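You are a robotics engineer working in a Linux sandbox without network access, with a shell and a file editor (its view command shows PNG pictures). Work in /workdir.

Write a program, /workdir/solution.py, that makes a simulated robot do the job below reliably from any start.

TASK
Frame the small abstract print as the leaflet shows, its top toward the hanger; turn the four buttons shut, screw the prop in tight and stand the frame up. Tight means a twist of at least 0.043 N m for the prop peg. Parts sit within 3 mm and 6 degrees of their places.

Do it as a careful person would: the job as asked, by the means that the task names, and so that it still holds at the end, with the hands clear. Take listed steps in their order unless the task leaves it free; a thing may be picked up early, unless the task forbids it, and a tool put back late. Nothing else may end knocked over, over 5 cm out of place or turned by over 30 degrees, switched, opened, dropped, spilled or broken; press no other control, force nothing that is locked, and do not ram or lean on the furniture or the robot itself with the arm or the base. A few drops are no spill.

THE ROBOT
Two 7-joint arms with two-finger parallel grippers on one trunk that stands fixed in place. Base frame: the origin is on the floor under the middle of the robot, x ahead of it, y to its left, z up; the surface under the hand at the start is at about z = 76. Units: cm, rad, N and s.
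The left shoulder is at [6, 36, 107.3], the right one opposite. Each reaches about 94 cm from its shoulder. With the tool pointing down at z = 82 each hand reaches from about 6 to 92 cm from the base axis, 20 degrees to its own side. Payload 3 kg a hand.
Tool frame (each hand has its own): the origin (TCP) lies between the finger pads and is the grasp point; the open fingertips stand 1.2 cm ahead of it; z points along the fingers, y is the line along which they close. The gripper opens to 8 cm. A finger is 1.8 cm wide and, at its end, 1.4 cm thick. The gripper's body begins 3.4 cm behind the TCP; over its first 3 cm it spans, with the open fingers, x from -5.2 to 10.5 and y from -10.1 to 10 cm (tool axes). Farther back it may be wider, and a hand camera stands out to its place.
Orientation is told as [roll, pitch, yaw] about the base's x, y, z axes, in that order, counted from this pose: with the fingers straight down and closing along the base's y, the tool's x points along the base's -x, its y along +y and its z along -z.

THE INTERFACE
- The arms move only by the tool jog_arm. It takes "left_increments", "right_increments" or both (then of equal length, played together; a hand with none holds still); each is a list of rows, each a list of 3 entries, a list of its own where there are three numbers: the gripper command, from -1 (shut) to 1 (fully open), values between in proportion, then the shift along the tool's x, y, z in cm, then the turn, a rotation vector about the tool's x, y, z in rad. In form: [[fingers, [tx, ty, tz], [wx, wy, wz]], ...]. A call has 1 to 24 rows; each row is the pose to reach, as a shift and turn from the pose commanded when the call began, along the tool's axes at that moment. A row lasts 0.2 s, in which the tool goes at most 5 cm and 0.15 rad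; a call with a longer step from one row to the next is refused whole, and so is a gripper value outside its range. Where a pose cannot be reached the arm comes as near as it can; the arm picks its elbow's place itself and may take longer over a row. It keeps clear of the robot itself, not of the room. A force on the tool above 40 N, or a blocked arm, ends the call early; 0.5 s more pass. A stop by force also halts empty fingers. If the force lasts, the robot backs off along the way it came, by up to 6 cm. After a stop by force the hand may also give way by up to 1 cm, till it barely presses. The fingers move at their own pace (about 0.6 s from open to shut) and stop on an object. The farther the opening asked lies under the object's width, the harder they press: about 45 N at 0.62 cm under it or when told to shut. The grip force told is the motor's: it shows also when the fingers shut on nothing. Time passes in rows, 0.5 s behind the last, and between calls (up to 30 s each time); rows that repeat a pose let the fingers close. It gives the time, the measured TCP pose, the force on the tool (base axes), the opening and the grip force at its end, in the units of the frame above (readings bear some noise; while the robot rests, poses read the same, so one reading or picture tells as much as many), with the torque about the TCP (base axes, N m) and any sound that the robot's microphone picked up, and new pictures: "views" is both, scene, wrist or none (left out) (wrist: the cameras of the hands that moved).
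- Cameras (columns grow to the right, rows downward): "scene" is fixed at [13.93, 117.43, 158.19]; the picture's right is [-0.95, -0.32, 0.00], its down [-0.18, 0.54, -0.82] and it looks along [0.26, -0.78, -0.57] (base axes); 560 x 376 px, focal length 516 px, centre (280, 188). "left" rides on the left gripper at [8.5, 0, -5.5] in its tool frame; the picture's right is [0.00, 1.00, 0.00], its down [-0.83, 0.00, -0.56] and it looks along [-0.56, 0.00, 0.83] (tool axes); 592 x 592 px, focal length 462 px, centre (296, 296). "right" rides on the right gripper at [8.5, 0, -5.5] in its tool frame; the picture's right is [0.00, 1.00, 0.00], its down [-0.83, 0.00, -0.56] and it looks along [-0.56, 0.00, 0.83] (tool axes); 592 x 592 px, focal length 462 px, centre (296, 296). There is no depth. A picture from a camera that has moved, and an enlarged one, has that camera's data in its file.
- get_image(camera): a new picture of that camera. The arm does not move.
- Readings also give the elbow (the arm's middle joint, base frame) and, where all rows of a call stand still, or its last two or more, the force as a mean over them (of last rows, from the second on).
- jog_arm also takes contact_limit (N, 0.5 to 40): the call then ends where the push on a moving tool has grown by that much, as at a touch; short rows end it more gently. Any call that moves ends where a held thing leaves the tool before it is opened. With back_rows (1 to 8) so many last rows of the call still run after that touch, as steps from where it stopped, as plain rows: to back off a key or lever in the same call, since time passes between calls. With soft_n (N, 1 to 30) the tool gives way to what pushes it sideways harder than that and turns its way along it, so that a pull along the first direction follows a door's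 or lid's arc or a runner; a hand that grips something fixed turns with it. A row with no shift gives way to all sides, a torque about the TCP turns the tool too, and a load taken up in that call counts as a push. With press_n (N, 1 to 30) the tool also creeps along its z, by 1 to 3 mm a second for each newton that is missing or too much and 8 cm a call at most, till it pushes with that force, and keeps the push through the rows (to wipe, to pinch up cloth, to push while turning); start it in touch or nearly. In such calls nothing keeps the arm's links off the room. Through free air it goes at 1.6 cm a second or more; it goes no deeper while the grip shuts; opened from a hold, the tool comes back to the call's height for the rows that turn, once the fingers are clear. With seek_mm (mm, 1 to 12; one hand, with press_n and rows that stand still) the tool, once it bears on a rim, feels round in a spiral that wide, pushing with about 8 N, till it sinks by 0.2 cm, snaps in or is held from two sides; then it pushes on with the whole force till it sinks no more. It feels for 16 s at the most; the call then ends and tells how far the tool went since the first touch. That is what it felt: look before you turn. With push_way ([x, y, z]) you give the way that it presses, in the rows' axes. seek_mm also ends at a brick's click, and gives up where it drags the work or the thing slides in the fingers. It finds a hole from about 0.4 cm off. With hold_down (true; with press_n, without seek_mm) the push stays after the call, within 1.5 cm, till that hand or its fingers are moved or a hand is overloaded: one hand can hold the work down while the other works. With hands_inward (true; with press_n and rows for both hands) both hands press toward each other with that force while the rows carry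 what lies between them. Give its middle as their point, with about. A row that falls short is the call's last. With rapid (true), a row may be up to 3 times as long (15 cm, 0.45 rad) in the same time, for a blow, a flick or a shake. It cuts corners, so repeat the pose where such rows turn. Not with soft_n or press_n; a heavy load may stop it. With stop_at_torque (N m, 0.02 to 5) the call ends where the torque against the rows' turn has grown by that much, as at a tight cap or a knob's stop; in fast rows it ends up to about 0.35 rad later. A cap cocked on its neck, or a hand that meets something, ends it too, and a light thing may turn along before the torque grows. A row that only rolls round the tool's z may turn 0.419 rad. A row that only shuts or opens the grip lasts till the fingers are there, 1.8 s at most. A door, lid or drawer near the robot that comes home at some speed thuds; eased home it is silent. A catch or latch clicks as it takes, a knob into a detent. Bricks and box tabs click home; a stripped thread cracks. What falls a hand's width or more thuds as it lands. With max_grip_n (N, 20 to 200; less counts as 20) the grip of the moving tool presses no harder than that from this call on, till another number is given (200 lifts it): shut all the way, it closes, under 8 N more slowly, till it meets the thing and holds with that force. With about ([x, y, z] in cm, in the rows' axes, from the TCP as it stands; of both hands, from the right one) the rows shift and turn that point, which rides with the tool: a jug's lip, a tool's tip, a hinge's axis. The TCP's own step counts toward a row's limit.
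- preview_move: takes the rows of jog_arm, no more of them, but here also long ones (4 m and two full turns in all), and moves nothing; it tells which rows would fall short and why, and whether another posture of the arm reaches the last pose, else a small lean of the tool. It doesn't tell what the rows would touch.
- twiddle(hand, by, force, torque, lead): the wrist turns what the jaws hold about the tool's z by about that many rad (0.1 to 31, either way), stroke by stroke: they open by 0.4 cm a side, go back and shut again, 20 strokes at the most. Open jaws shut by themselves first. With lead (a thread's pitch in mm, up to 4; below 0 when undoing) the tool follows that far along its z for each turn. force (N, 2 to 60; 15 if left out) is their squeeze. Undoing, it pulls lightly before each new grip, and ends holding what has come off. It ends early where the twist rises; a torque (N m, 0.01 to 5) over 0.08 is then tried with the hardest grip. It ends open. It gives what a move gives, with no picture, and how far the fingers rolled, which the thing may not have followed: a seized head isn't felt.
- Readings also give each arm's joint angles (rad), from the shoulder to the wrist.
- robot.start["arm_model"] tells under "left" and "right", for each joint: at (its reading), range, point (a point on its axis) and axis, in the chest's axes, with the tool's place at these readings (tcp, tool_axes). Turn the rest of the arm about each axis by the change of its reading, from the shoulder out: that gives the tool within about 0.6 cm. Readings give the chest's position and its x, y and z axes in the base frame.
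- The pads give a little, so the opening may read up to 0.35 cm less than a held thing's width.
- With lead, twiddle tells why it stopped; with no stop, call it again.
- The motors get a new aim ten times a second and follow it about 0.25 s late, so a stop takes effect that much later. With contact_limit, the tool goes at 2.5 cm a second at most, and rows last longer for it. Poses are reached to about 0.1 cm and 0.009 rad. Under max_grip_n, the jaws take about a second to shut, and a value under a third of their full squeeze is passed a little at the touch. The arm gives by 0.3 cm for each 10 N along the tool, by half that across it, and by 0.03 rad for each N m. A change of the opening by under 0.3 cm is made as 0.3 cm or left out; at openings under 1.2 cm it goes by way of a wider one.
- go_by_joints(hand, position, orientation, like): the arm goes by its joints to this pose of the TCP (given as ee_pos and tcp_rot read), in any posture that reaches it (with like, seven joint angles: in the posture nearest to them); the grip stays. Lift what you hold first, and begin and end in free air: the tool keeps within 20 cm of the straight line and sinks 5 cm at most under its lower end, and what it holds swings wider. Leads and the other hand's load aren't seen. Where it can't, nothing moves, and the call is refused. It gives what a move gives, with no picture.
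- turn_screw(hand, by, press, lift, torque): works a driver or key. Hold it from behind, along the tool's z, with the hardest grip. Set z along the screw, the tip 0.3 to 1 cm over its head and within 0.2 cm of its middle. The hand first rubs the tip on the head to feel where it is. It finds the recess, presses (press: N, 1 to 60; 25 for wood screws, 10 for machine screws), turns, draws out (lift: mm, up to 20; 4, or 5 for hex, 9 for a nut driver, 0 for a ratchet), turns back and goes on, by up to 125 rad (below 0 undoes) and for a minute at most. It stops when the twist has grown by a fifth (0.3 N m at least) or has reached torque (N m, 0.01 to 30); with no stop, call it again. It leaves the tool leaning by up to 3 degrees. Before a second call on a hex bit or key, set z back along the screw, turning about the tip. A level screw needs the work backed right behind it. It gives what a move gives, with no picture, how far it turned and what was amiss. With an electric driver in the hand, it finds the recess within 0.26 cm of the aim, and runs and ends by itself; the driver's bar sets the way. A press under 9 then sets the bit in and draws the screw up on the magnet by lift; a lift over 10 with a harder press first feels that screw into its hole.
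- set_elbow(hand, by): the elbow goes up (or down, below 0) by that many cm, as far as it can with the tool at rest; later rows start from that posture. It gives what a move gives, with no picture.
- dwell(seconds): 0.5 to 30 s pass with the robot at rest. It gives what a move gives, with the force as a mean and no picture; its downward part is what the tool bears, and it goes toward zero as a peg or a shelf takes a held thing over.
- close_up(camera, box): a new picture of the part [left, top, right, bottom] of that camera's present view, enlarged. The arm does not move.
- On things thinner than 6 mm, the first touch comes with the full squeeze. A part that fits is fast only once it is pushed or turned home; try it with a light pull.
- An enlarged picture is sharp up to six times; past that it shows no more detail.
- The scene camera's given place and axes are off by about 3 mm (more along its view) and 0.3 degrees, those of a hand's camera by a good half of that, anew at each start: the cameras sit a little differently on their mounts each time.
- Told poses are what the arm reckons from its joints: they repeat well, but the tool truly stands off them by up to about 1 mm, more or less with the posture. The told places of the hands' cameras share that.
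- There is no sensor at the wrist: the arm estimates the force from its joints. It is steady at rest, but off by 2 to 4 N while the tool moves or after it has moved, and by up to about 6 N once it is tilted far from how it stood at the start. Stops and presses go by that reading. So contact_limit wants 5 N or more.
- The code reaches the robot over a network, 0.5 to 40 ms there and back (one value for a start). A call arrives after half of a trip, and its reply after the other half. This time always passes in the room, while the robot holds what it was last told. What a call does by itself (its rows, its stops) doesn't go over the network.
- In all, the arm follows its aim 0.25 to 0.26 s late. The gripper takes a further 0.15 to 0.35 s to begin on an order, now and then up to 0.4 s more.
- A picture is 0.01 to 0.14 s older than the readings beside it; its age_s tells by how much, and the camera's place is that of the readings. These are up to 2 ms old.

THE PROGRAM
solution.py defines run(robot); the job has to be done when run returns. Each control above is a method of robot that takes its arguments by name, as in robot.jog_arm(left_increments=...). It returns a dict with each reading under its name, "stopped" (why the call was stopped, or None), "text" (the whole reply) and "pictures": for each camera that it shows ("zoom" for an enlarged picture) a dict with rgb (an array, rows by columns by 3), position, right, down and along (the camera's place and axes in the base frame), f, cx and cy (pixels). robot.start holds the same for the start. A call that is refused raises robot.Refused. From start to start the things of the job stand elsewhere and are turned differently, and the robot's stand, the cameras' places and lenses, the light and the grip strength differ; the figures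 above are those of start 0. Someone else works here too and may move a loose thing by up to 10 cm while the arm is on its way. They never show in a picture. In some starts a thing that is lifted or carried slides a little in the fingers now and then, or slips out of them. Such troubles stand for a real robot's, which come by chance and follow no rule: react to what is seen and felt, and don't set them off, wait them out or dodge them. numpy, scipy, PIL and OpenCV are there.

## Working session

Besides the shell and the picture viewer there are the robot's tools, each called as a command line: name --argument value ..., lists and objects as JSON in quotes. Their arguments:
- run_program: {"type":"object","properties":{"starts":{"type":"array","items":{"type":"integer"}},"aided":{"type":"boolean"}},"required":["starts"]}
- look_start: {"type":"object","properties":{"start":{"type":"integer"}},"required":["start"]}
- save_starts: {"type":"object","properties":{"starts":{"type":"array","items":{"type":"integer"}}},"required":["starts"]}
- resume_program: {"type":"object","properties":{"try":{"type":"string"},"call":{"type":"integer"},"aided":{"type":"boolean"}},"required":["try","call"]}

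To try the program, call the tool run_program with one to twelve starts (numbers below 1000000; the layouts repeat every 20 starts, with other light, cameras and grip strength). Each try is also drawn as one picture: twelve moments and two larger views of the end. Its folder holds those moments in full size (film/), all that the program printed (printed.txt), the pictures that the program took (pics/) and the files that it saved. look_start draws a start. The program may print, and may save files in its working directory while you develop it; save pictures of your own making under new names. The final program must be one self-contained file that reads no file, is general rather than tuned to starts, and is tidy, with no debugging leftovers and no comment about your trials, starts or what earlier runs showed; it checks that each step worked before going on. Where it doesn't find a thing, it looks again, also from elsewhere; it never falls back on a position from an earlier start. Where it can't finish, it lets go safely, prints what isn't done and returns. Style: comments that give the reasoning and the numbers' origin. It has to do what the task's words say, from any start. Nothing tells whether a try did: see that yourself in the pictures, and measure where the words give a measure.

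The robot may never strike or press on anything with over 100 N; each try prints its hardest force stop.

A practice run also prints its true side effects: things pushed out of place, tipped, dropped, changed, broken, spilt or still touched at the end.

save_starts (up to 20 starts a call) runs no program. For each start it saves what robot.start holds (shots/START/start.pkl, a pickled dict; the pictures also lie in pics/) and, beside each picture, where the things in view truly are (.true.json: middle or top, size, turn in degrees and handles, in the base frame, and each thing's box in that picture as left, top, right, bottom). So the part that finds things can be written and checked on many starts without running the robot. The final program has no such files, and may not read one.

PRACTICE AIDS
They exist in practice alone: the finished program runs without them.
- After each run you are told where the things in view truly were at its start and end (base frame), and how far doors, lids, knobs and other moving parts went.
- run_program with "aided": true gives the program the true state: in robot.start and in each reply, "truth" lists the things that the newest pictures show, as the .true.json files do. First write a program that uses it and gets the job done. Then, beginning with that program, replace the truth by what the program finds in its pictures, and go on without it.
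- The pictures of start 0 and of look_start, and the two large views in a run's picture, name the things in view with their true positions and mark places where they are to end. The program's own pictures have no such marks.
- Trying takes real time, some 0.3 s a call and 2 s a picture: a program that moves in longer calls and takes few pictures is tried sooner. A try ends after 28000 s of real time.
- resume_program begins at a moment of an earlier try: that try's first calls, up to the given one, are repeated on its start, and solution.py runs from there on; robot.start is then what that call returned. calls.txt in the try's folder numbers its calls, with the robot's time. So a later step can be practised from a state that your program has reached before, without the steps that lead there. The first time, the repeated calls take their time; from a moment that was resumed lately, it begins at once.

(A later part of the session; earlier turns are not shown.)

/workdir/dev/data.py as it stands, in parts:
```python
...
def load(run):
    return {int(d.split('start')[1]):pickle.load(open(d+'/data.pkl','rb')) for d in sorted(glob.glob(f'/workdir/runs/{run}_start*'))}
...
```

View /tmp/m1.png

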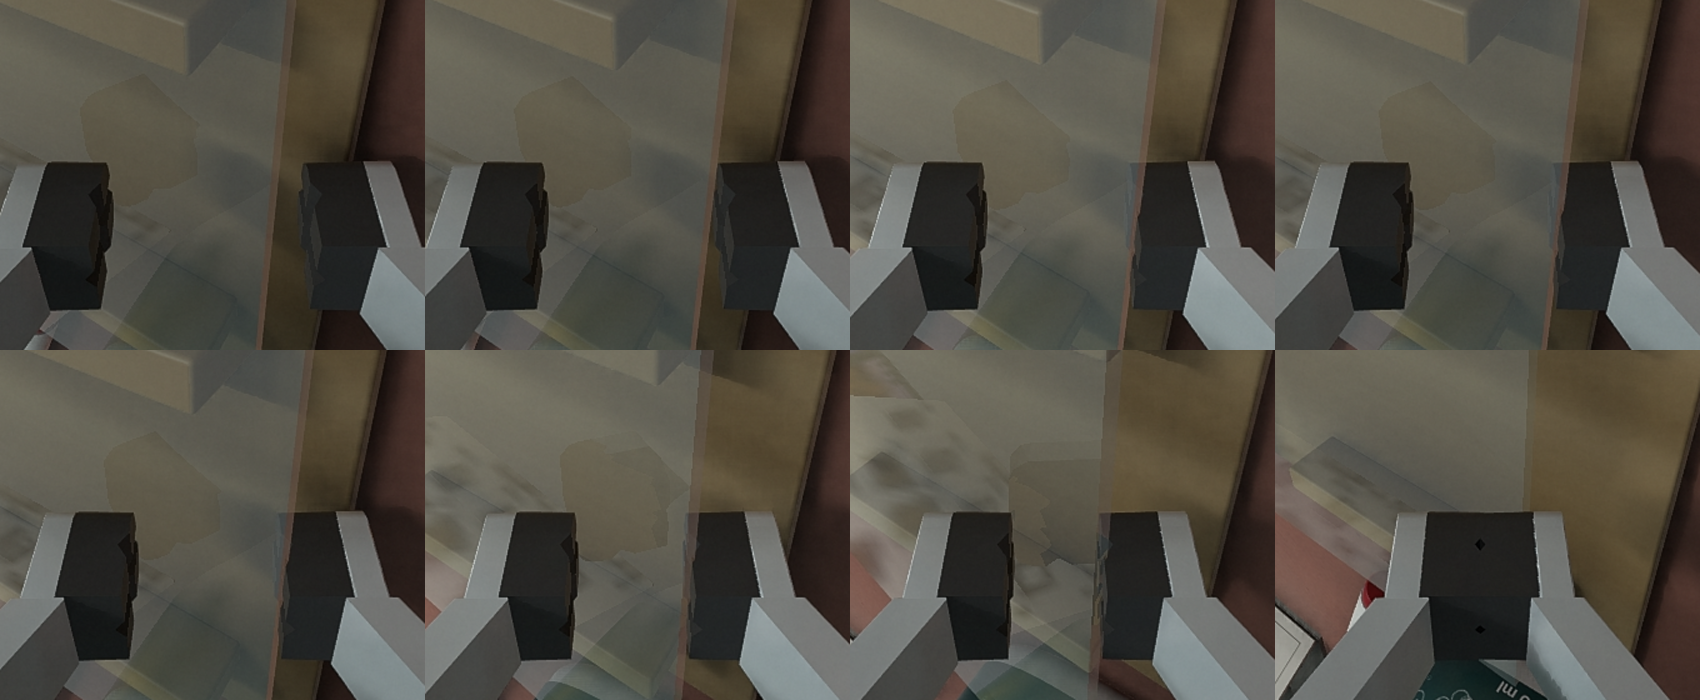

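```bash
cd /workdir; cat src/a_core.py; cat dev/b.sh; cat dev/dbg.py
```

```text
import math

import cv2
import numpy as np
from scipy.optimize import least_squares
from scipy.spatial.transform import Rotation

# Lengths are in cm and angles in rad, in the base frame unless said otherwise.
X, Y, Z = np.eye(3)
deg = math.radians
DOWN = np.diag([-1.0, 1.0, -1.0])            # tool axes at roll = pitch = yaw = 0
CAMERA_AT = np.array([8.5, 0.0, -5.5])       # hand camera in the tool frame
CAMERA_AXES = np.array([[0, 1, 0], [-0.8274, 0, -0.5616], [-0.5616, 0, 0.8274]]).T
TIP = 1.2                                    # the fingertips stand this far ahead of the TCP


class Trouble(Exception):
    """A step did not work; the message says which."""


def unit(v):
    return np.asarray(v, float) / np.linalg.norm(v)


def turn(axis, angle):
    return Rotation.from_rotvec(unit(axis) * angle).as_matrix()


def rotvec(R):
    return Rotation.from_matrix(R).as_rotvec()


def wrap(angle, period=2 * math.pi):
    return (angle + period / 2) % period - period / 2


class Pose:
    """A rigid placement: origin p, axes in the columns of R."""

    def __init__(self, p, R=np.eye(3)):
        self.p, self.R = np.array(p, float), np.array(R, float)

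    def __call__(self, points):
        return np.asarray(points, float) @ self.R.T + self.p

    def __mul__(self, other):
        return Pose(self(other.p), self.R @ other.R)

    def inv(self):
        return Pose(-self.R.T @ self.p, self.R.T)

    def shifted(self, d):
        return Pose(self.p + d, self.R)

    def turned(self, axis, angle, about):
        Q = turn(axis, angle)
        return Pose(about + Q @ (self.p - about), Q @ self.R)

    @property
    def yaw(self):
        return math.atan2(self.R[1, 0], self.R[0, 0])


def nudge(v):
    """The pose of a shift v[:3] and a rotation vector v[3:]."""
    return Pose(v[:3], Rotation.from_rotvec(v[3:]).as_matrix())


def level(x, y, z, yaw):
    return Pose([x, y, z], turn(Z, yaw))


class Hand:
    """One arm with its gripper and camera."""

    def __init__(self, cell, name):
        self.cell, self.name = cell, name
        self.side = 1 if name == "left" else -1
        self.aim, self.asked = self.pose, self.read("opening")   # what was last commanded
        self.mount_error = Pose([0, 0, 0])                       # true camera in the told camera's axes

    def read(self, key):
        return self.cell.last[f"{self.name}_{key}"]

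    @property
    def pose(self):
        return Pose(self.read("ee_pos"), Rotation.from_euler("xyz", self.read("tcp_rot")).as_matrix() @ DOWN)

    def rows(self, poses, openings):
        steps = [self.aim.inv() * pose for pose in poses]
        return [[float(np.clip(w / 4 - 1, -1, 1)), s.p.tolist(), rotvec(s.R).tolist()] for s, w in zip(steps, openings)]

    def follow(self, poses, openings=None, **options):
        """Go through the poses, one row each. Returns why the arm stopped early, or None."""
        openings = [self.asked] * len(poses) if openings is None else openings
        for i in range(0, len(poses), 24):
            rows = self.rows(poses[i:i + 24], openings[i:i + 24])
            stopped = self.cell.call("jog_arm", **{f"{self.name}_increments": rows}, **options)["stopped"]
            self.aim, self.asked = poses[i + len(rows) - 1], openings[i + len(rows) - 1]
            if stopped or not close(self.aim, self.pose, 0.6, 0.04):
                self.aim = self.pose
                return stopped or "out of reach"
        return None

    def move(self, *goals, step=4.0, **options):
        """Go to the goals in turn, in straight lines."""
        return self.follow([q for a, b in zip((self.aim,) + goals, goals) for q in line(a, b, step)], **options)

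    def jaws(self, opening, **options):
        return self.follow([self.aim], [opening], **options)


def close(a, b, shift, angle):
    return np.linalg.norm(a.p - b.p) < shift and np.linalg.norm(rotvec(a.R.T @ b.R)) < angle


def line(a, b, step):
    """Poses from a (left out) to b, in steps that a row allows (5 cm, 0.15 rad)."""
    w = rotvec(b.R @ a.R.T)
    n = max(1, math.ceil(np.linalg.norm(b.p - a.p) / step), math.ceil(np.linalg.norm(w) / 0.13))
    return [Pose(a.p + (b.p - a.p) * s, Rotation.from_rotvec(w * s).as_matrix() @ a.R) for s in np.arange(1, n + 1) / n]


class Cell:
    """The robot and its newest readings."""

    def __init__(self, robot):
        self.robot, self.last = robot, robot.start
        self.left, self.right = Hand(self, "left"), Hand(self, "right")

    def call(self, name, **arguments):
        reply = getattr(self.robot, name)(**arguments)
        if "left_ee_pos" in reply:
            self.last = reply
        return reply


def camera_pose(eye, target, down=X):
    """The tool pose that puts its camera at eye, looking at target, with the picture's down toward `down`."""
    along = unit(np.subtract(target, eye))
    down = unit(down - along * (down @ along))
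    R = np.array([np.cross(down, along), down, along]).T @ CAMERA_AXES.T
    return Pose(np.asarray(eye) - R @ CAMERA_AT, R)
#!/bin/sh
cd /workdir; cat src/*.py dev/dbg.py dev/$1.py > solution.py; python3 -m py_compile solution.py


# ---- dev only
import pickle
TRUTH={}
_call=Cell.call
def _logged(self,name,**k):
    o=_call(self,name,**k)
    for t in o.get('truth',None) or []: TRUTH[t['name']]=t
    if o.get('stopped'): print('STOP',name,o['stopped'])
    return o
Cell.call=_logged
def say(h,tag=''):
    print('%-8s'%tag,h.name[0],h.pose.p.round(2),'F',h.read('ft_force'),'w',h.read('opening'),h.read('finger_force'))
def snap(tag,names=('small pane','window mount','small abstract print','small backing board')):
    f=TRUTH.get('small photo frame')
    if not f: return
    s='  truth %s: frame %s %s;'%(tag,f['centre'][:2],f['yaw'])
    for n in names:
        t=TRUTH.get(n)
        if t and np.hypot(*(np.subtract(t['centre'],f['centre'])[:2]))<9: s+=' %s %s yaw %s tilt %s z %s;'%(n.split()[-1],np.subtract(t['centre'],f['centre'])[:2].round(1),t['yaw'],t['tilt'],t['foot_top_z'])
    print(s)
def tp(n,z,sym=True):
    t=TRUTH[n]; a=deg(t['yaw']-90); return level(t['centre'][0],t['centre'][1],z,wrap(a,math.pi) if sym else wrap(a))
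```

```bash
cd /workdir; cat src/b_vision.py
```

```text
# ---------------------------------------------------------------- the parts
# Sizes were measured in close pictures. A part's x runs along its length toward the picture's
# bottom (away from the hanger), and its origin is the middle of its upper face as it lies.
TABLE = 76.0
FRAME = np.array([10.55, 8.0])       # half sizes
REBATE = np.array([9.0, 6.45])
PLATE = np.array([8.9, 6.35])        # pane, mount, print and backing alike: 1 mm of play a side
WINDOW = np.array([6.95, 4.62])
THICK = 0.3
BOSS = 7.25                          # from the backing's middle
FRAME_DEPTH = 2.2
ON_RAILS = TABLE + 2.6 + THICK       # upper face of a plate on its rails

# Everything that has to be found is bluer (or, the backing, redder) than what surrounds it, so
# edges are sought in blue minus red, which shadows hardly change.
COOL = np.array([-1.0, 0.0, 1.0])


class View:
    """A hand camera's picture with the camera's place."""

    def __init__(self, picture, mount_error):
        self.rgb = picture["rgb"].astype(np.float32)
        self.f, self.centre = picture["f"], np.array([picture["cx"], picture["cy"]])
        self.told = Pose(picture["position"], np.array([picture[k] for k in ("right", "down", "along")]).T)
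        self.camera = self.told * mount_error

    def project(self, points, camera=None):
        q = (camera or self.camera).inv()(points)
        return self.centre + self.f * q[..., :2] / np.maximum(q[..., 2:], 1e-3)

    def sample(self, pixels):
        """Colours at the pixels; NaN outside the picture."""
        grid = (pixels - 0.5).astype(np.float32).reshape(-1, pixels.shape[-2], 2)
        colours = cv2.remap(self.rgb, grid, None, cv2.INTER_LINEAR, borderValue=[np.nan] * 3)
        return colours.reshape(pixels.shape[:-1] + (3,))


def sides(half):
    """For each side of a rectangle: its middle, its outward normal and half its run."""
    for axis in (0, 1):
        for sign in (1, -1):
            out = np.eye(3)[axis] * sign
            yield out * half[axis], out, np.eye(3)[1 - axis] * half[1 - axis]


def pieces(middle, out, run, tint):
    """An edge cut into pieces of about 2 cm, less 0.5 cm at each corner: (middle, half run, normal, tint)."""
    length = np.linalg.norm(run) - 0.5
    n = max(2, round(length))
    return [(middle + unit(run) * length * (2 * i + 1 - n) / n, unit(run) * length / n, out, tint) for i in range(n)]


def outline(half, eye, tint, hole=False):
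    """The edges of a plate that show against the background from eye: where a side face shows, its far edge."""
    edges = []
    for middle, out, run in sides(half):
        out = -out if hole else out
        face_shows = (eye - middle) @ out > 0
        lower = face_shows == (eye[2] > 0)
        edges += pieces(middle - Z * THICK * lower, out, run, tint)
    return edges


def pane_edges(eye):
    return outline(PLATE, eye, 1)


def mount_edges(eye):
    return outline(PLATE, eye, 0) + outline(WINDOW, eye, 0, hole=True)


def board_edges(eye):
    return outline(PLATE, eye, 0)


def frame_edges(eye):
    """The outer edge and the rebate's rim on the frame's back."""
    edges = []
    for middle, out, run in sides(FRAME):
        edges += pieces(middle, out, run, 0 if (eye - middle) @ out > 0 else 1)
    for middle, out, run in sides(REBATE):
        edges += pieces(middle, -out, run, 0)
    return edges


class Edges:
    """A part's edges as one view should show them, and the picture's answer across each piece."""

    STEP = 0.5   # px between samples across an edge

    def __init__(self, view, model, pose, reach):
        self.view = view
        middle, run, out, tint = map(np.array, zip(*model(pose.inv()(view.camera.p))))
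        self.points, self.out = middle, out
        spots = view.project(pose(middle[:, None] + run[:, None] * np.linspace(-0.9, 0.9, 14)[:, None]))
        self.pixels = view.project(pose(middle))
        way = spots[:, -1] - spots[:, 0]
        normal = way[:, ::-1] * [1, -1] / np.linalg.norm(way, axis=1, keepdims=True)
        self.normal = normal * np.sign(np.sum(normal * (view.project(pose(middle + out * 0.1)) - self.pixels), 1))[:, None]
        self.offsets = np.arange(-reach, reach + 0.01, self.STEP)
        across = np.arange(-reach - 1, reach + 1.01, self.STEP)
        profile = view.sample(spots[:, :, None] + self.normal[:, None, None] * across[:, None]).mean(1)
        inside, outside = profile[:, :-4], profile[:, 4:]
        step = (inside - outside) / (profile.mean((1, 2), where=~np.isnan(profile))[:, None, None] + 20)
        self.answer = np.nan_to_num(np.where(tint[:, None] == 1, np.maximum(step @ COOL, 0), np.linalg.norm(step, axis=2)))

    def shift(self, pose, camera=None):
        """How far each piece has moved across itself, in px, with the part at this pose."""
        return np.sum((self.view.project(pose(self.points), camera) - self.pixels) * self.normal, 1)

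    def peaks(self):
        """Where each piece's strongest answer lies, and a weight that is 0 if there is no clear edge."""
        rows, k = np.arange(len(self.answer)), np.argmax(self.answer[:, 1:-1], 1) + 1
        a, b, c = (self.answer[rows, k + i] for i in (-1, 0, 1))
        clear = (b >= a) & (b >= c) & (b > 0.025)    # grain gives about 0.01
        where = self.offsets[k] + self.STEP * (a - c) / np.minimum(2 * (a - 2 * b + c), -1e-9)
        return np.where(clear, where, 0), clear * np.minimum(b / 0.08, 1)


def in_plane(x, y, yaw):
    return nudge(np.array([x, y, 0, 0, 0, yaw]))


def sweep(view, model, pose, shift, angle):
    """The best pose on a grid of shifts and turns in the part's own plane."""
    scale = view.f / np.linalg.norm(view.camera.p - pose.p)
    edges = Edges(view, model, pose, math.ceil(scale * (shift + 10 * angle)) + 2)
    slope = np.array([edges.shift(pose * in_plane(*d)) for d in np.eye(3) * 0.01]) / 0.01
    s, a = np.linspace(-shift, shift, 31), np.linspace(-angle, angle, 25)
    grid = np.stack(np.meshgrid(s, s, a), -1).reshape(-1, 3)
    index = np.clip(np.rint((grid @ slope - edges.offsets[0]) / edges.STEP).astype(int), 0, len(edges.offsets) - 1)
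    # The root keeps one strong edge from outvoting several faint ones.
    score = np.sqrt(edges.answer)[np.arange(len(edges.answer)), index].sum(1)
    return pose * in_plane(*grid[np.argmax(score)])


FLAT = np.array([5, 5, 1e-3, 1e-5, 1e-5, 1])    # spreads for a part known to lie flat at its height
LOOSE = np.array([5, 5, 0.3, 0.005, 0.005, 1])  # the same, seen by a camera whose place is less sure


def fit(view, model, pose, shift=1.0, angle=deg(4), spread=FLAT):
    """Fit the model's edges to the picture, from within shift and angle of the pose.

    spread is how far the part may be off in each of its six freedoms. Returns the pose and, for
    each side, the share of its pieces that lie on an edge in the picture.
    """
    while shift > 0.25:
        pose = sweep(view, model, pose, shift, angle)
        shift, angle = shift / 3, angle / 3
    v = np.zeros(6)
    for reach in (3, 2, 2):
        edges = Edges(view, model, pose * nudge(v * spread), reach)
        where, weight = edges.peaks()
        # A good piece is found to about 0.3 px.
        v = least_squares(lambda v: np.r_[(edges.shift(pose * nudge(v * spread)) - where) * weight / 0.3, v],
                          v, loss="soft_l1").x
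    pose = pose * nudge(v * spread)
    hit = (weight > 0) & (np.abs(edges.shift(pose) - where) < 1)
    return pose, np.array([hit[edges.out @ out > 0.5].mean() for _, out, _ in sides(PLATE)])


def calibrate(views, frame):
    """How the camera sits on its mount, from views of the frame all round. Returns that and the frame's pose."""
    seen = [Edges(view, frame_edges, fit(view, frame_edges, frame, spread=LOOSE)[0], 2) for view in views]
    peaks = [edges.peaks() for edges in seen]

    def misfit(v):
        # The mount is told to about 2 mm and 0.2 degrees, each pose of the arm to about 0.3 mm.
        mount, pose = nudge(v[:6] * np.repeat([0.2, deg(0.2)], 3)), frame * in_plane(*v[6:9])
        parts = [v[:6], v[9:]]
        for edges, (where, weight), arm in zip(seen, peaks, v[9:].reshape(-1, 6) * np.repeat([0.03, deg(0.03)], 3)):
            parts.append((edges.shift(pose, edges.view.told * mount * nudge(arm)) - where) * weight / 0.3)
        return np.concatenate(parts)

    v = least_squares(misfit, np.zeros(9 + 6 * len(views)), loss="soft_l1").x
    return nudge(v[:6] * np.repeat([0.2, deg(0.2)], 3)), frame * in_plane(*v[6:9])
```

```bash
cd /workdir; cat src/c_steps.py; cat dev/d4.py; cat dev/d2.py
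```

```text
# ---------------------------------------------------------------- handling
LEDGE = -1.25        # the rebate's floor, from the frame's back
OVERLAP = 1.2        # so much of the 1.75 cm pad takes hold of a plate
CARRY_TILT = deg(42)  # a plate held by its faces keeps the wide gripper body clear of the table from here up


def tool_down(point, yaw):
    return Pose(point, turn(Z, yaw) @ DOWN)


def under_edge(edge, inward, pitch, opening, overlap, camera):
    """The tool pose, pitched down toward `inward`, whose lower pad bears on `edge` at `overlap` from its tip."""
    z = inward * math.cos(pitch) - Z * math.sin(pitch)
    x = np.cross(Z, inward)
    x *= np.sign(x @ camera)
    up = inward * math.sin(pitch) + Z * math.cos(pitch)
    return Pose(edge + up * opening / 2 + z * (overlap - TIP), np.array([x, np.cross(z, x), z]).T)


def slant_gap(slant):
    """The opening at which one pad is on a plate's edge and the other's tip on its face."""
    return OVERLAP * math.tan(slant) + THICK / math.cos(slant)


def entering(frame, seat, tilt, gap, height):
    """A plate with its left side raised by tilt, its low edge `gap` from the rebate's right wall and `height` over seat."""
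    return frame * Pose([0, gap - REBATE[1], seat + height], turn(X, tilt)) * Pose([0, PLATE[1], THICK])


class Job:
    def __init__(self, robot):
        self.cell = Cell(robot)
        self.left, self.right = self.cell.left, self.cell.right

    def go(self, hand, *goals, step=4.0):
        """Move through free air; a stop or a pose out of reach is trouble."""
        stopped = hand.move(*goals, step=step)
        if stopped:
            raise Trouble(f"the {hand.name} arm did not get to {goals[-1].p.round(1)}: {stopped}")
        if not close(hand.aim, hand.pose, 0.15, 0.012):   # free, it comes closer than that to its true aim
            hand.aim = hand.pose

    def picture(self, hand):
        return View(self.cell.call("get_image", camera=hand.name)["pictures"][hand.name], hand.mount_error)

    def look(self, hand, eye, target, down=X):
        hand.move(camera_pose(eye, target, down))
        return self.picture(hand)

    def look_down(self, hand, part, aside=(0, 0)):
        """A picture from 34 cm over the part, or from as near to there as the arm reaches well."""
        return self.look(hand, [np.clip(part.p[0] - 2 + aside[0], 30, 52), part.p[1] + aside[1], TABLE + 37], part.p)

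    def park(self, hand):
        hand.move(camera_pose([28, 38 * hand.side, 124], [46, 38 * hand.side, TABLE]))

    def calibrate(self, hand):
        views = [self.look_down(hand, self.frame)]
        self.frame = fit(views[0], frame_edges, self.frame, spread=LOOSE)[0]
        self.frame = level(*self.frame.p[:2], TABLE + FRAME_DEPTH, self.frame.yaw)
        for yaw in (80, 0, -80)[::hand.side]:
            way = turn(Z, deg(yaw)) @ X
            views.append(self.look(hand, self.frame.p - way * 17 + Z * 31, self.frame.p, way))
        hand.mount_error, self.frame = calibrate(views, self.frame)
        self.park(hand)

    def square_frame(self, goal):
        hand = self.left
        end = min((-1, 1), key=lambda s: self.frame([s, 0, 0])[0])
        half_turn = end == 1
        rail = self.frame([end * (FRAME[0] + REBATE[0]) / 2, 0, TIP - 1.05])
        grip = tool_down(rail, wrap(self.frame.yaw, math.pi) + math.pi / 2 * (1 if half_turn else -1))
        hand.asked = 3.0
        self.go(hand, grip.shifted(Z * 8))
        self.go(hand, grip, step=2)
        hand.jaws(0, max_grip_n=200)
        say(hand, 'rail')
        lift = Z * (4.5 if half_turn else 0.3)
        held = self.frame.inv() * hand.aim
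        self.go(hand, hand.aim.shifted(lift), step=1.5)
        angle = wrap(goal.yaw - self.frame.yaw + math.pi / 2 * half_turn) - math.pi / 2 * half_turn
        start = self.frame.shifted(lift)
        n = 30 if half_turn else 10
        hand.follow([start.turned(Z, angle * s, start.p).shifted((goal.p - self.frame.p) * s) * held for s in np.arange(1, n + 1) / n])
        hand.move(goal * held, step=1)
        hand.jaws(3)
        self.go(hand, hand.aim.shifted(Z * 10))
        self.frame = goal

    def pinch_up(self, hand, plate, pitch, camera):
        inward = -plate.R[:, 1]
        edge = plate([0, PLATE[1], -THICK])
        up = inward * math.sin(pitch) + Z * math.cos(pitch)
        wide = slant_gap(pitch) + 0.7
        start = under_edge(edge - up * 0.7, inward, pitch, wide, OVERLAP, camera)
        hand.asked = wide
        if camera @ X > 0:
            self.go(hand, tool_down(start.p + Z * 16, -math.pi / 2))
        self.go(hand, start.shifted(Z * 9))
        hand.follow([start.shifted(Z * h) for h in (6, 3, 1.5, 0.8, 0.3, 0)])
        say(hand, 'at edge')
        for opening in (wide - 0.6, wide - 1.2, 0):
            hand.jaws(opening, max_grip_n=20)
        say(hand, 'pinched')
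        pivot = edge + inward * (PLATE[1] + 5)
        def rolled(s):
            tilt, now = CARRY_TILT * s, pitch + (CARRY_TILT - pitch) * s
            at = pivot + (PLATE[1] + 5) * (Z * math.sin(tilt) - inward * math.cos(tilt))
            return under_edge(at, inward, now, slant_gap(now - tilt), OVERLAP, camera)
        for part in np.split(np.arange(1, 19) / 18, 3):
            hand.follow([rolled(s) for s in part])
        hand.jaws(0, max_grip_n=200)
        hand.move(hand.aim.shifted(Z * 7), step=1.5)
        say(hand, 'lifted')

    def watch_frame(self, hand):
        aside = self.frame.R[:, 1] * hand.side
        view = self.look(hand, self.frame.p + aside * 18 + Z * 33, self.frame.p + Z * 4, aside)
        self.frame, hits = fit(view, frame_edges, self.frame)
        print('frame', self.frame.p.round(2), round(math.degrees(self.frame.yaw), 2), hits, hand.read('joint angles'))

    def hover(self, hand, watcher, model, place, held):
        """Carry the plate to its place over the frame and measure how it lies in the hand."""
        goal = place * held.inv()
        self.go(hand, Pose([hand.aim.p[0], goal.p[1], max(goal.p[2], hand.aim.p[2])], goal.R), goal)
        plate, hits = fit(self.picture(watcher), model, hand.pose * held, spread=np.array([5, 5, 0.15, 0.01, 0.01, 1]))
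        off = (hand.pose * held).inv() * plate
        print('in hand', off.p.round(3), np.degrees(rotvec(off.R)).round(2), hits, hand.read('joint angles'))
        return hand.pose.inv() * plate

    def line_up(self, hand, place, held):
        """Bring the held plate to the place from above. The arm sticks on tiny moves, so it corrects by coming anew."""
        aim = place * held.inv()
        for _ in range(4):
            self.go(hand, aim.shifted(Z * 1.5), aim, aim, step=1)
            miss = place.inv() * hand.pose * held
            print('   miss', miss.p.round(3), np.degrees(rotvec(miss.R)).round(2))
            if abs(miss.p[0]) < 0.03 and abs(miss.yaw) < deg(0.25):
                break
            aim = place * in_plane(-0.6 * miss.p[0], 0, -0.6 * miss.yaw) * place.inv() * aim
        return hand.aim.inv() * place

    def lay_in(self, model, seat):
        hand, inward = self.left, -self.frame.R[:, 1]
        place = entering(self.frame, seat, CARRY_TILT, 0.5, 6)
        held = under_edge(place([0, PLATE[1], -THICK]), inward, CARRY_TILT, THICK, OVERLAP, -X).inv() * place
        held = self.hover(hand, self.right, model, place, held)
        held = self.line_up(hand, entering(self.frame, seat, CARRY_TILT, 0.5, 0.5 - seat), held)
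        hand.move(*[entering(self.frame, seat, CARRY_TILT, gap, 0.1) * held.inv() for gap in (0.5, 0.2)], step=0.3)
        say(hand, 'in')
        self.picture(self.right); snap('in')
        along = (self.frame.inv()(hand.aim.p))[0] * self.frame.R[:, 0]
        overlap = TIP - held([0, PLATE[1], -THICK])[2]
        def lowered(tilt, pitch, opening, overlap):
            edge = entering(self.frame, seat, tilt, THICK * math.sin(tilt), 0)([0, PLATE[1], -THICK])
            return under_edge(edge + along, inward, pitch, opening, overlap, -X)
        hand.jaws(1.5)
        end_pitch, end_overlap = deg(70), 0.7
        end_tilt = math.asin((0.25 + 1.35 * math.cos(end_pitch) + end_overlap * math.sin(end_pitch) - seat) / (2 * PLATE[1]))
        stages = np.linspace([deg(39), CARRY_TILT, 1.5, overlap], [end_tilt, end_pitch, 9.5, end_overlap], 17)[1:]
        stages[:, 2] = np.minimum(stages[:, 2], 5.5)
        hand.follow([lowered(*stage) for stage in stages], stages[:, 2])
        say(hand, 'lowered')
        self.picture(self.right); snap('lowered')
        hand.move(hand.aim.shifted(-inward * 1.0), step=0.15)
        say(hand, 'out')
        hand.move(hand.aim.shifted(Z * 12))
        self.picture(self.right); snap('done')

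    def put_mount(self, mount):
        hand, seat = self.left, LEDGE + THICK
        grip = tool_down(mount([0, (PLATE[1] + WINDOW[1]) / 2, TIP - THICK - 0.25]), mount.yaw)
        hand.asked = 3.2
        self.go(hand, grip.shifted(Z * 8))
        self.go(hand, grip, step=2)
        hand.jaws(0, max_grip_n=20)
        say(hand, 'border')
        self.go(hand, grip.shifted(Z * 6), step=1.5)
        tilt = deg(9)
        held = self.hover(hand, self.right, mount_edges, entering(self.frame, seat, tilt, 0.5, 6), grip.inv() * mount)
        held = self.line_up(hand, entering(self.frame, seat, tilt, 0.4, 0.5 - seat), held)
        low = math.asin((0.45 - seat) / (2 * PLATE[1]))
        hand.move(*[entering(self.frame, seat, *at) * held.inv() for at in ((tilt, 0.4, 0.1), (tilt, 0.05, 0.1), (low, 0, 0.05))], step=0.25)
        say(hand, 'in')
        self.picture(self.right); snap('in')
        hand.jaws(3.2)
        self.go(hand, hand.aim.shifted(Z * 12))
        self.picture(self.right); snap('done')

    def turn_over(self, hand):
        start = Pose([*hand.aim.p[:2], TABLE + 23], hand.aim.R)
        self.go(hand, start, *[start.turned(start.R[:, 2], -a, start.p) for a in (math.pi / 2, math.pi)])
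        say(hand, 'over'); print(hand.read('joint angles'))

    def put_backing(self, backing):
        hand, seat = self.right, LEDGE + 4 * THICK
        grip = tool_down(backing([BOSS, 0, TIP + 0.15]), backing.yaw)
        hand.asked = 4
        self.go(hand, grip.shifted(Z * 9))
        self.go(hand, grip, step=2)
        hand.jaws(0, max_grip_n=200)
        say(hand, 'boss')
        self.go(hand, grip.shifted(Z * 5), step=1.5)
        held = self.hover(hand, self.left, board_edges, self.frame.shifted(Z * 5), grip.inv() * backing)
        held = self.line_up(hand, self.frame.shifted(Z * 0.9), held)
        hand.move(self.frame.shifted(Z * (seat - 0.1)) * held.inv(), step=0.2)
        say(hand, 'in')
        self.picture(self.left); snap('in')
        hand.jaws(4)
        self.go(hand, hand.aim.shifted(Z * 12))
        self.picture(self.left); snap('done')
def st(j,h,name,tag,pic=True):
    o=j.cell.call('get_image',camera=h.name)
    t=TRUTH[name]; p=h.pose; c=np.array(t['centre']); a=deg(t['tilt'])
    u=unit(p.R[:,2]*[1,1,0]); e=c-6.35*(u*math.cos(a)-Z*math.sin(a))-0.15*(u*math.sin(a)+Z*math.cos(a))
    q=p.inv()(e)
    print('%-6s w %.2f f %4.1f Fz %5.1f dz %.2f y %.1f tilt %d ov %.2f'%(tag,h.read('opening'),h.read('finger_force'),h.read('ft_force')[2],(p.p-h.aim.p)[2],c[1],t['tilt'],1.2-q[2]))
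def run(robot):
    j=Job(robot); L,R=j.left,j.right; name='small pane'
    j.look(L,[28,33,128],[46,33,78])
    plate=tp(name,ON_RAILS); hand=L; pitch=deg(60); camera=-X
    inward = -plate.R[:, 1]; edge = plate([0, PLATE[1], -THICK])
    up = inward * math.sin(pitch) + Z * math.cos(pitch)
    wide = slant_gap(pitch) + 0.7
    start = under_edge(edge - up * 0.7, inward, pitch, wide, OVERLAP, camera)
    hand.asked = wide
    j.go(hand, start.shifted(Z * 9))
    hand.follow([start.shifted(Z * h) for h in (6, 3, 1.5, 0.8, 0.3, 0)]); st(j,L,name,'at')
    for opening in (wide - 0.6, wide - 1.2, 0):
        hand.jaws(opening, max_grip_n=20); st(j,L,name,'%.1f'%opening)
    j.cell.call('dwell',seconds=2); st(j,L,name,'dwell')
    pivot = edge + inward * (PLATE[1] + 5)
    def rolled(s):
        tilt, now = CARRY_TILT * s, pitch + (CARRY_TILT - pitch) * s
        at = pivot + (PLATE[1] + 5) * (Z * math.sin(tilt) - inward * math.cos(tilt))
        return under_edge(at, inward, now, slant_gap(now - tilt), OVERLAP, camera)
    for part in np.split(np.arange(1, 19) / 18, 9):
        hand.follow([rolled(s) for s in part]); st(j,L,name,'s%.2f'%part[-1])
def run(robot):
    j=Job(robot); L,R=j.left,j.right
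    j.park(R); j.park(L)
    j.look(R,[28,-17,128],[46,-17,78]); j.look(L,[28,33,128],[46,33,78])
    j.frame=tp('small photo frame',78.2,False)
    pane,mount,prt,back=[tp(n,ON_RAILS) for n in('small pane','window mount','small abstract print','small backing board')]
    j.park(L); j.calibrate(R); j.calibrate(L)
    j.square_frame(level(max(prt.p[0],39),(prt.p[1]+mount.p[1])/2,78.2,0))
    pane,hits=fit(j.look_down(L,pane,(-12,-12)),pane_edges,pane); print('PANE',hits)
    j.watch_frame(R)
    j.pinch_up(L,pane,deg(60),-X)
    j.lay_in(pane_edges,LEDGE)
    mount,hits=fit(j.look_down(L,mount),mount_edges,mount); print('MOUNT',hits)
    j.watch_frame(R)
    j.put_mount(mount)
    j.park(R)
    prt,hits=fit(j.look_down(L,prt,(0,8)),board_edges,prt); print('PRINT',hits)
    j.pinch_up(L,prt,deg(70),X)
    j.turn_over(L)
    j.go(L,L.aim.shifted(Y*(j.frame.p[1]+16-L.aim.p[1])))
    j.watch_frame(R)
    j.lay_in(board_edges,LEDGE+2*THICK)
    j.park(L)
    back,hits=fit(j.look_down(R,back),board_edges,back); print('BACK',hits)
    j.watch_frame(L)
    j.put_backing(back)
```

View /workdir/start0/pics/000_scene.png

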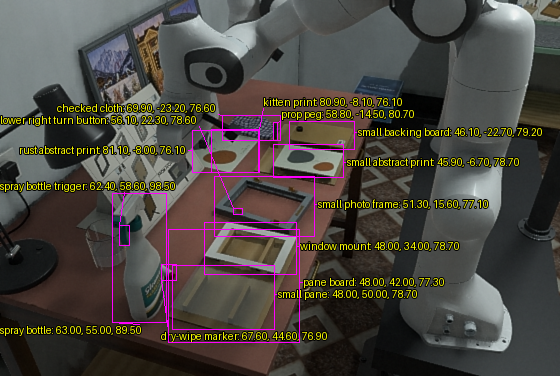

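```bash
cd /workdir; ls runs; ls runs/015_start0 runs/015_start0/pics | head -50; cat runs/015_start0/printed.txt; python3 -c "
import json
d=json.load(open('shots/0/pics/000_scene.true.json'))
for t in (d if isinstance(d,list) else d.get('things',d)): print(t)
" 2>&1 | cut -c1-420
```

```text
002_start0
003_start0
004_start0
005_start0
006_start9
007_start9
008_start0
009_start9
010_start14
010_start8
010_start9
011_start13
011_start14
011_start17
011_start19
011_start5
011_start9
012_start14
013_start14
014_start0
015_start0
runs/015_start0:
calls.txt
film
film.png
pics
printed.txt
solution.py

runs/015_start0/pics:
000_left.json
000_left.png
000_right.json
000_right.png
000_scene.json
000_scene.png
002_left.json
002_left.png
006_left.json
006_left.png
008_left.json
008_left.png
010_left.json
010_left.png
013_left.json
013_left.png
015_left.json
015_left.png
017_left.json
017_left.png
020_left.json
020_left.png
022_left.json
022_left.png
024_left.json
024_left.png
026_left.json
026_left.png
028_left.json
028_left.png
030_left.json
030_left.png
033_left.json
033_left.png
035_left.json
035_left.png
at     w 3.36 f  0.6 Fz   1.0 dz 0.06 y 50.1 tilt 0 ov 1.14
2.8    w 3.00 f  1.6 Fz   4.0 dz 0.15 y 50.3 tilt 0 ov 1.16
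2.2    w 2.50 f 15.9 Fz   5.5 dz 0.22 y 50.3 tilt 0 ov 1.09
0.0    w 2.44 f 17.9 Fz   5.3 dz 0.23 y 50.3 tilt 0 ov 1.08
dwell  w 2.44 f 17.6 Fz   5.3 dz 0.23 y 50.3 tilt 0 ov 1.08
s0.11  w 1.89 f 17.3 Fz   3.0 dz 0.13 y 49.9 tilt 5 ov 1.10
s0.22  w 1.51 f 17.6 Fz   1.2 dz 0.06 y 49.9 tilt 9 ov 1.02
STOP jog_arm stopped in row 2 (left hand): the held thing left the tool; the commanded pose is now the measured one
s0.33  w 0.00 f  0.0 Fz  -0.3 dz 0.00 y 48.2 tilt 0 ov -1.96
s0.44  w 0.00 f  0.1 Fz   0.3 dz 0.00 y 48.2 tilt 0 ov -2.48
s0.56  w 0.00 f  0.1 Fz  -1.8 dz -0.04 y 48.2 tilt 0 ov -2.80
s0.67  w 0.00 f  0.1 Fz  -1.0 dz -0.04 y 48.2 tilt 0 ov -3.06
s0.78  w 0.00 f  0.0 Fz  -0.6 dz -0.03 y 48.2 tilt 0 ov -3.22
s0.89  w 0.00 f  0.1 Fz  -1.0 dz -0.06 y 48.2 tilt 0 ov -3.17
s1.00  w 0.00 f  0.2 Fz  -2.2 dz -0.01 y 48.2 tilt 0 ov -3.14
{'name': 'small photo frame', 'centre': [51.3, 15.6, 77.1], 'size': [16.0, 21.1, 2.3], 'yaw': 83.0, 'tilt': 0, 'foot_top_z': [76.0, 78.3], 'box': [214, 176, 314, 236]}
{'name': 'small pane', 'centre': [48.0, 50.0, 78.7], 'size': [12.7, 17.8, 0.3], 'yaw': -90.0, 'tilt': 0, 'foot_top_z': [78.6, 78.9], 'box': [172, 265, 274, 329]}
{'name': 'window mount', 'centre': [48.0, 34.0, 78.7], 'size': [12.7, 17.8, 0.3], 'yaw': -90.0, 'tilt': 0, 'foot_top_z': [78.6, 78.9], 'box': [204, 222, 296, 274]}
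{'name': 'small abstract print', 'centre': [45.9, -6.7, 78.7], 'size': [12.7, 17.8, 0.3], 'yaw': -89.0, 'tilt': 0, 'foot_top_z': [78.6, 78.9], 'box': [273, 144, 343, 177]}
{'name': 'small backing board', 'centre': [46.1, -22.7, 79.2], 'size': [12.7, 17.8, 1.3], 'yaw': 91.0, 'tilt': 0, 'foot_top_z': [78.6, 79.9], 'box': [289, 121, 354, 149]}
{'name': 'prop peg', 'centre': [58.8, -14.5, 80.7], 'size': [1.2, 1.2, 8.3], 'yaw': -89.0, 'tilt': 0, 'foot_top_z': [76.6, 84.9], 'box': [273, 122, 277, 140]}
{'name': 'spray bottle trigger', 'centre': [62.4, 58.6, 98.5], 'handles': [[62.2, 59.3, 98.0]], 'moves': 'turns', 'axis': [-0.98, -0.17, 0.0], 'pivot': [62.4, 58.2, 100.8], 'now': -0.0, 'shut_open': [0.0, 20.0], 'box': [119, 225, 129, 245]}
{'name': 'spray bottle', 'centre': [63.0, 55.0, 89.5], 'size': [11.1, 5.8, 27.0], 'yaw': -80.0, 'tilt': 0, 'foot_top_z': [76.0, 103.0], 'box': [112, 193, 166, 322]}
{'name': 'lower right turn button', 'centre': [56.1, 22.3, 78.6], 'handles': [[55.8, 22.3, 78.9]], 'moves': 'turns', 'axis': [0.0, 0.0, 1.0], 'pivot': [57.1, 22.1, 78.2], 'now': 0.0, 'shut_open': [0.0, 180.0], 'box': [233, 208, 242, 214]}
{'name': 'checked cloth', 'centre': [69.9, -23.2, 76.6], 'corners': [[78.1, -30.6, 76.3], [78.3, -17.7, 77.1], [61.5, -17.7, 76.9], [61.0, -25.1, 76.7]], 'top_z': 78.2, 'own_corners': [[76.4, -27.8, 76.5], [78.1, -30.6, 76.3], [78.7, -30.0, 76.1], [70.2, -22.1, 77.0]], 'lies_open': 0.26, 'box': [222, 115, 280, 140]}
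{'name': 'dry-wipe marker', 'centre': [67.6, 44.6, 76.9], 'size': [1.8, 1.8, 12.8], 'yaw': -108.0, 'tilt': 90, 'foot_top_z': [75.8, 78.0], 'box': [161, 264, 176, 280]}
{'name': 'sand abstract print', 'centre': [80.7, -8.3, 76.0], 'corners': [[96.1, 1.3, 76.0], [66.5, 3.1, 76.0], [65.2, -17.9, 76.0], [94.9, -19.6, 76.0]], 'top_z': 76.1, 'own_corners': [[66.5, 3.1, 76.0], [65.2, -17.9, 76.0], [94.9, -19.6, 76.0], [96.1, 1.3, 76.0]], 'lies_open': 1.0}
{'name': 'kitten print', 'centre': [80.9, -8.1, 76.1], 'corners': [[96.2, 1.6, 76.1], [66.6, 3.1, 76.1], [65.5, -17.9, 76.1], [95.1, -19.4, 76.1]], 'top_z': 76.1, 'own_corners': [[66.6, 3.1, 76.1], [65.5, -17.9, 76.1], [95.1, -19.4, 76.1], [96.2, 1.6, 76.1]], 'lies_open': 1.0, 'box': [211, 129, 259, 172]}
{'name': 'rust abstract print', 'centre': [81.1, -8.0, 76.1], 'corners': [[96.4, 1.8, 76.1], [66.7, 3.1, 76.1], [65.7, -17.9, 76.1], [95.4, -19.2, 76.1]], 'top_z': 76.2, 'own_corners': [[66.7, 3.1, 76.1], [65.7, -17.9, 76.1], [95.4, -19.2, 76.1], [96.4, 1.8, 76.1]], 'lies_open': 1.0, 'box': [192, 130, 258, 172]}
{'name': 'pane board', 'centre': [48.0, 42.0, 77.3], 'size': [30.0, 19.0, 2.6], 'yaw': -90.0, 'tilt': 0, 'foot_top_z': [76.0, 78.6], 'box': [168, 229, 299, 342]}
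{'name': 'marker cap', 'centre': [72.5, 43.0, 76.9], 'size': [1.9, 2.2, 4.2], 'yaw': -108.0, 'tilt': 90, 'foot_top_z': [75.7, 78.1]}
```

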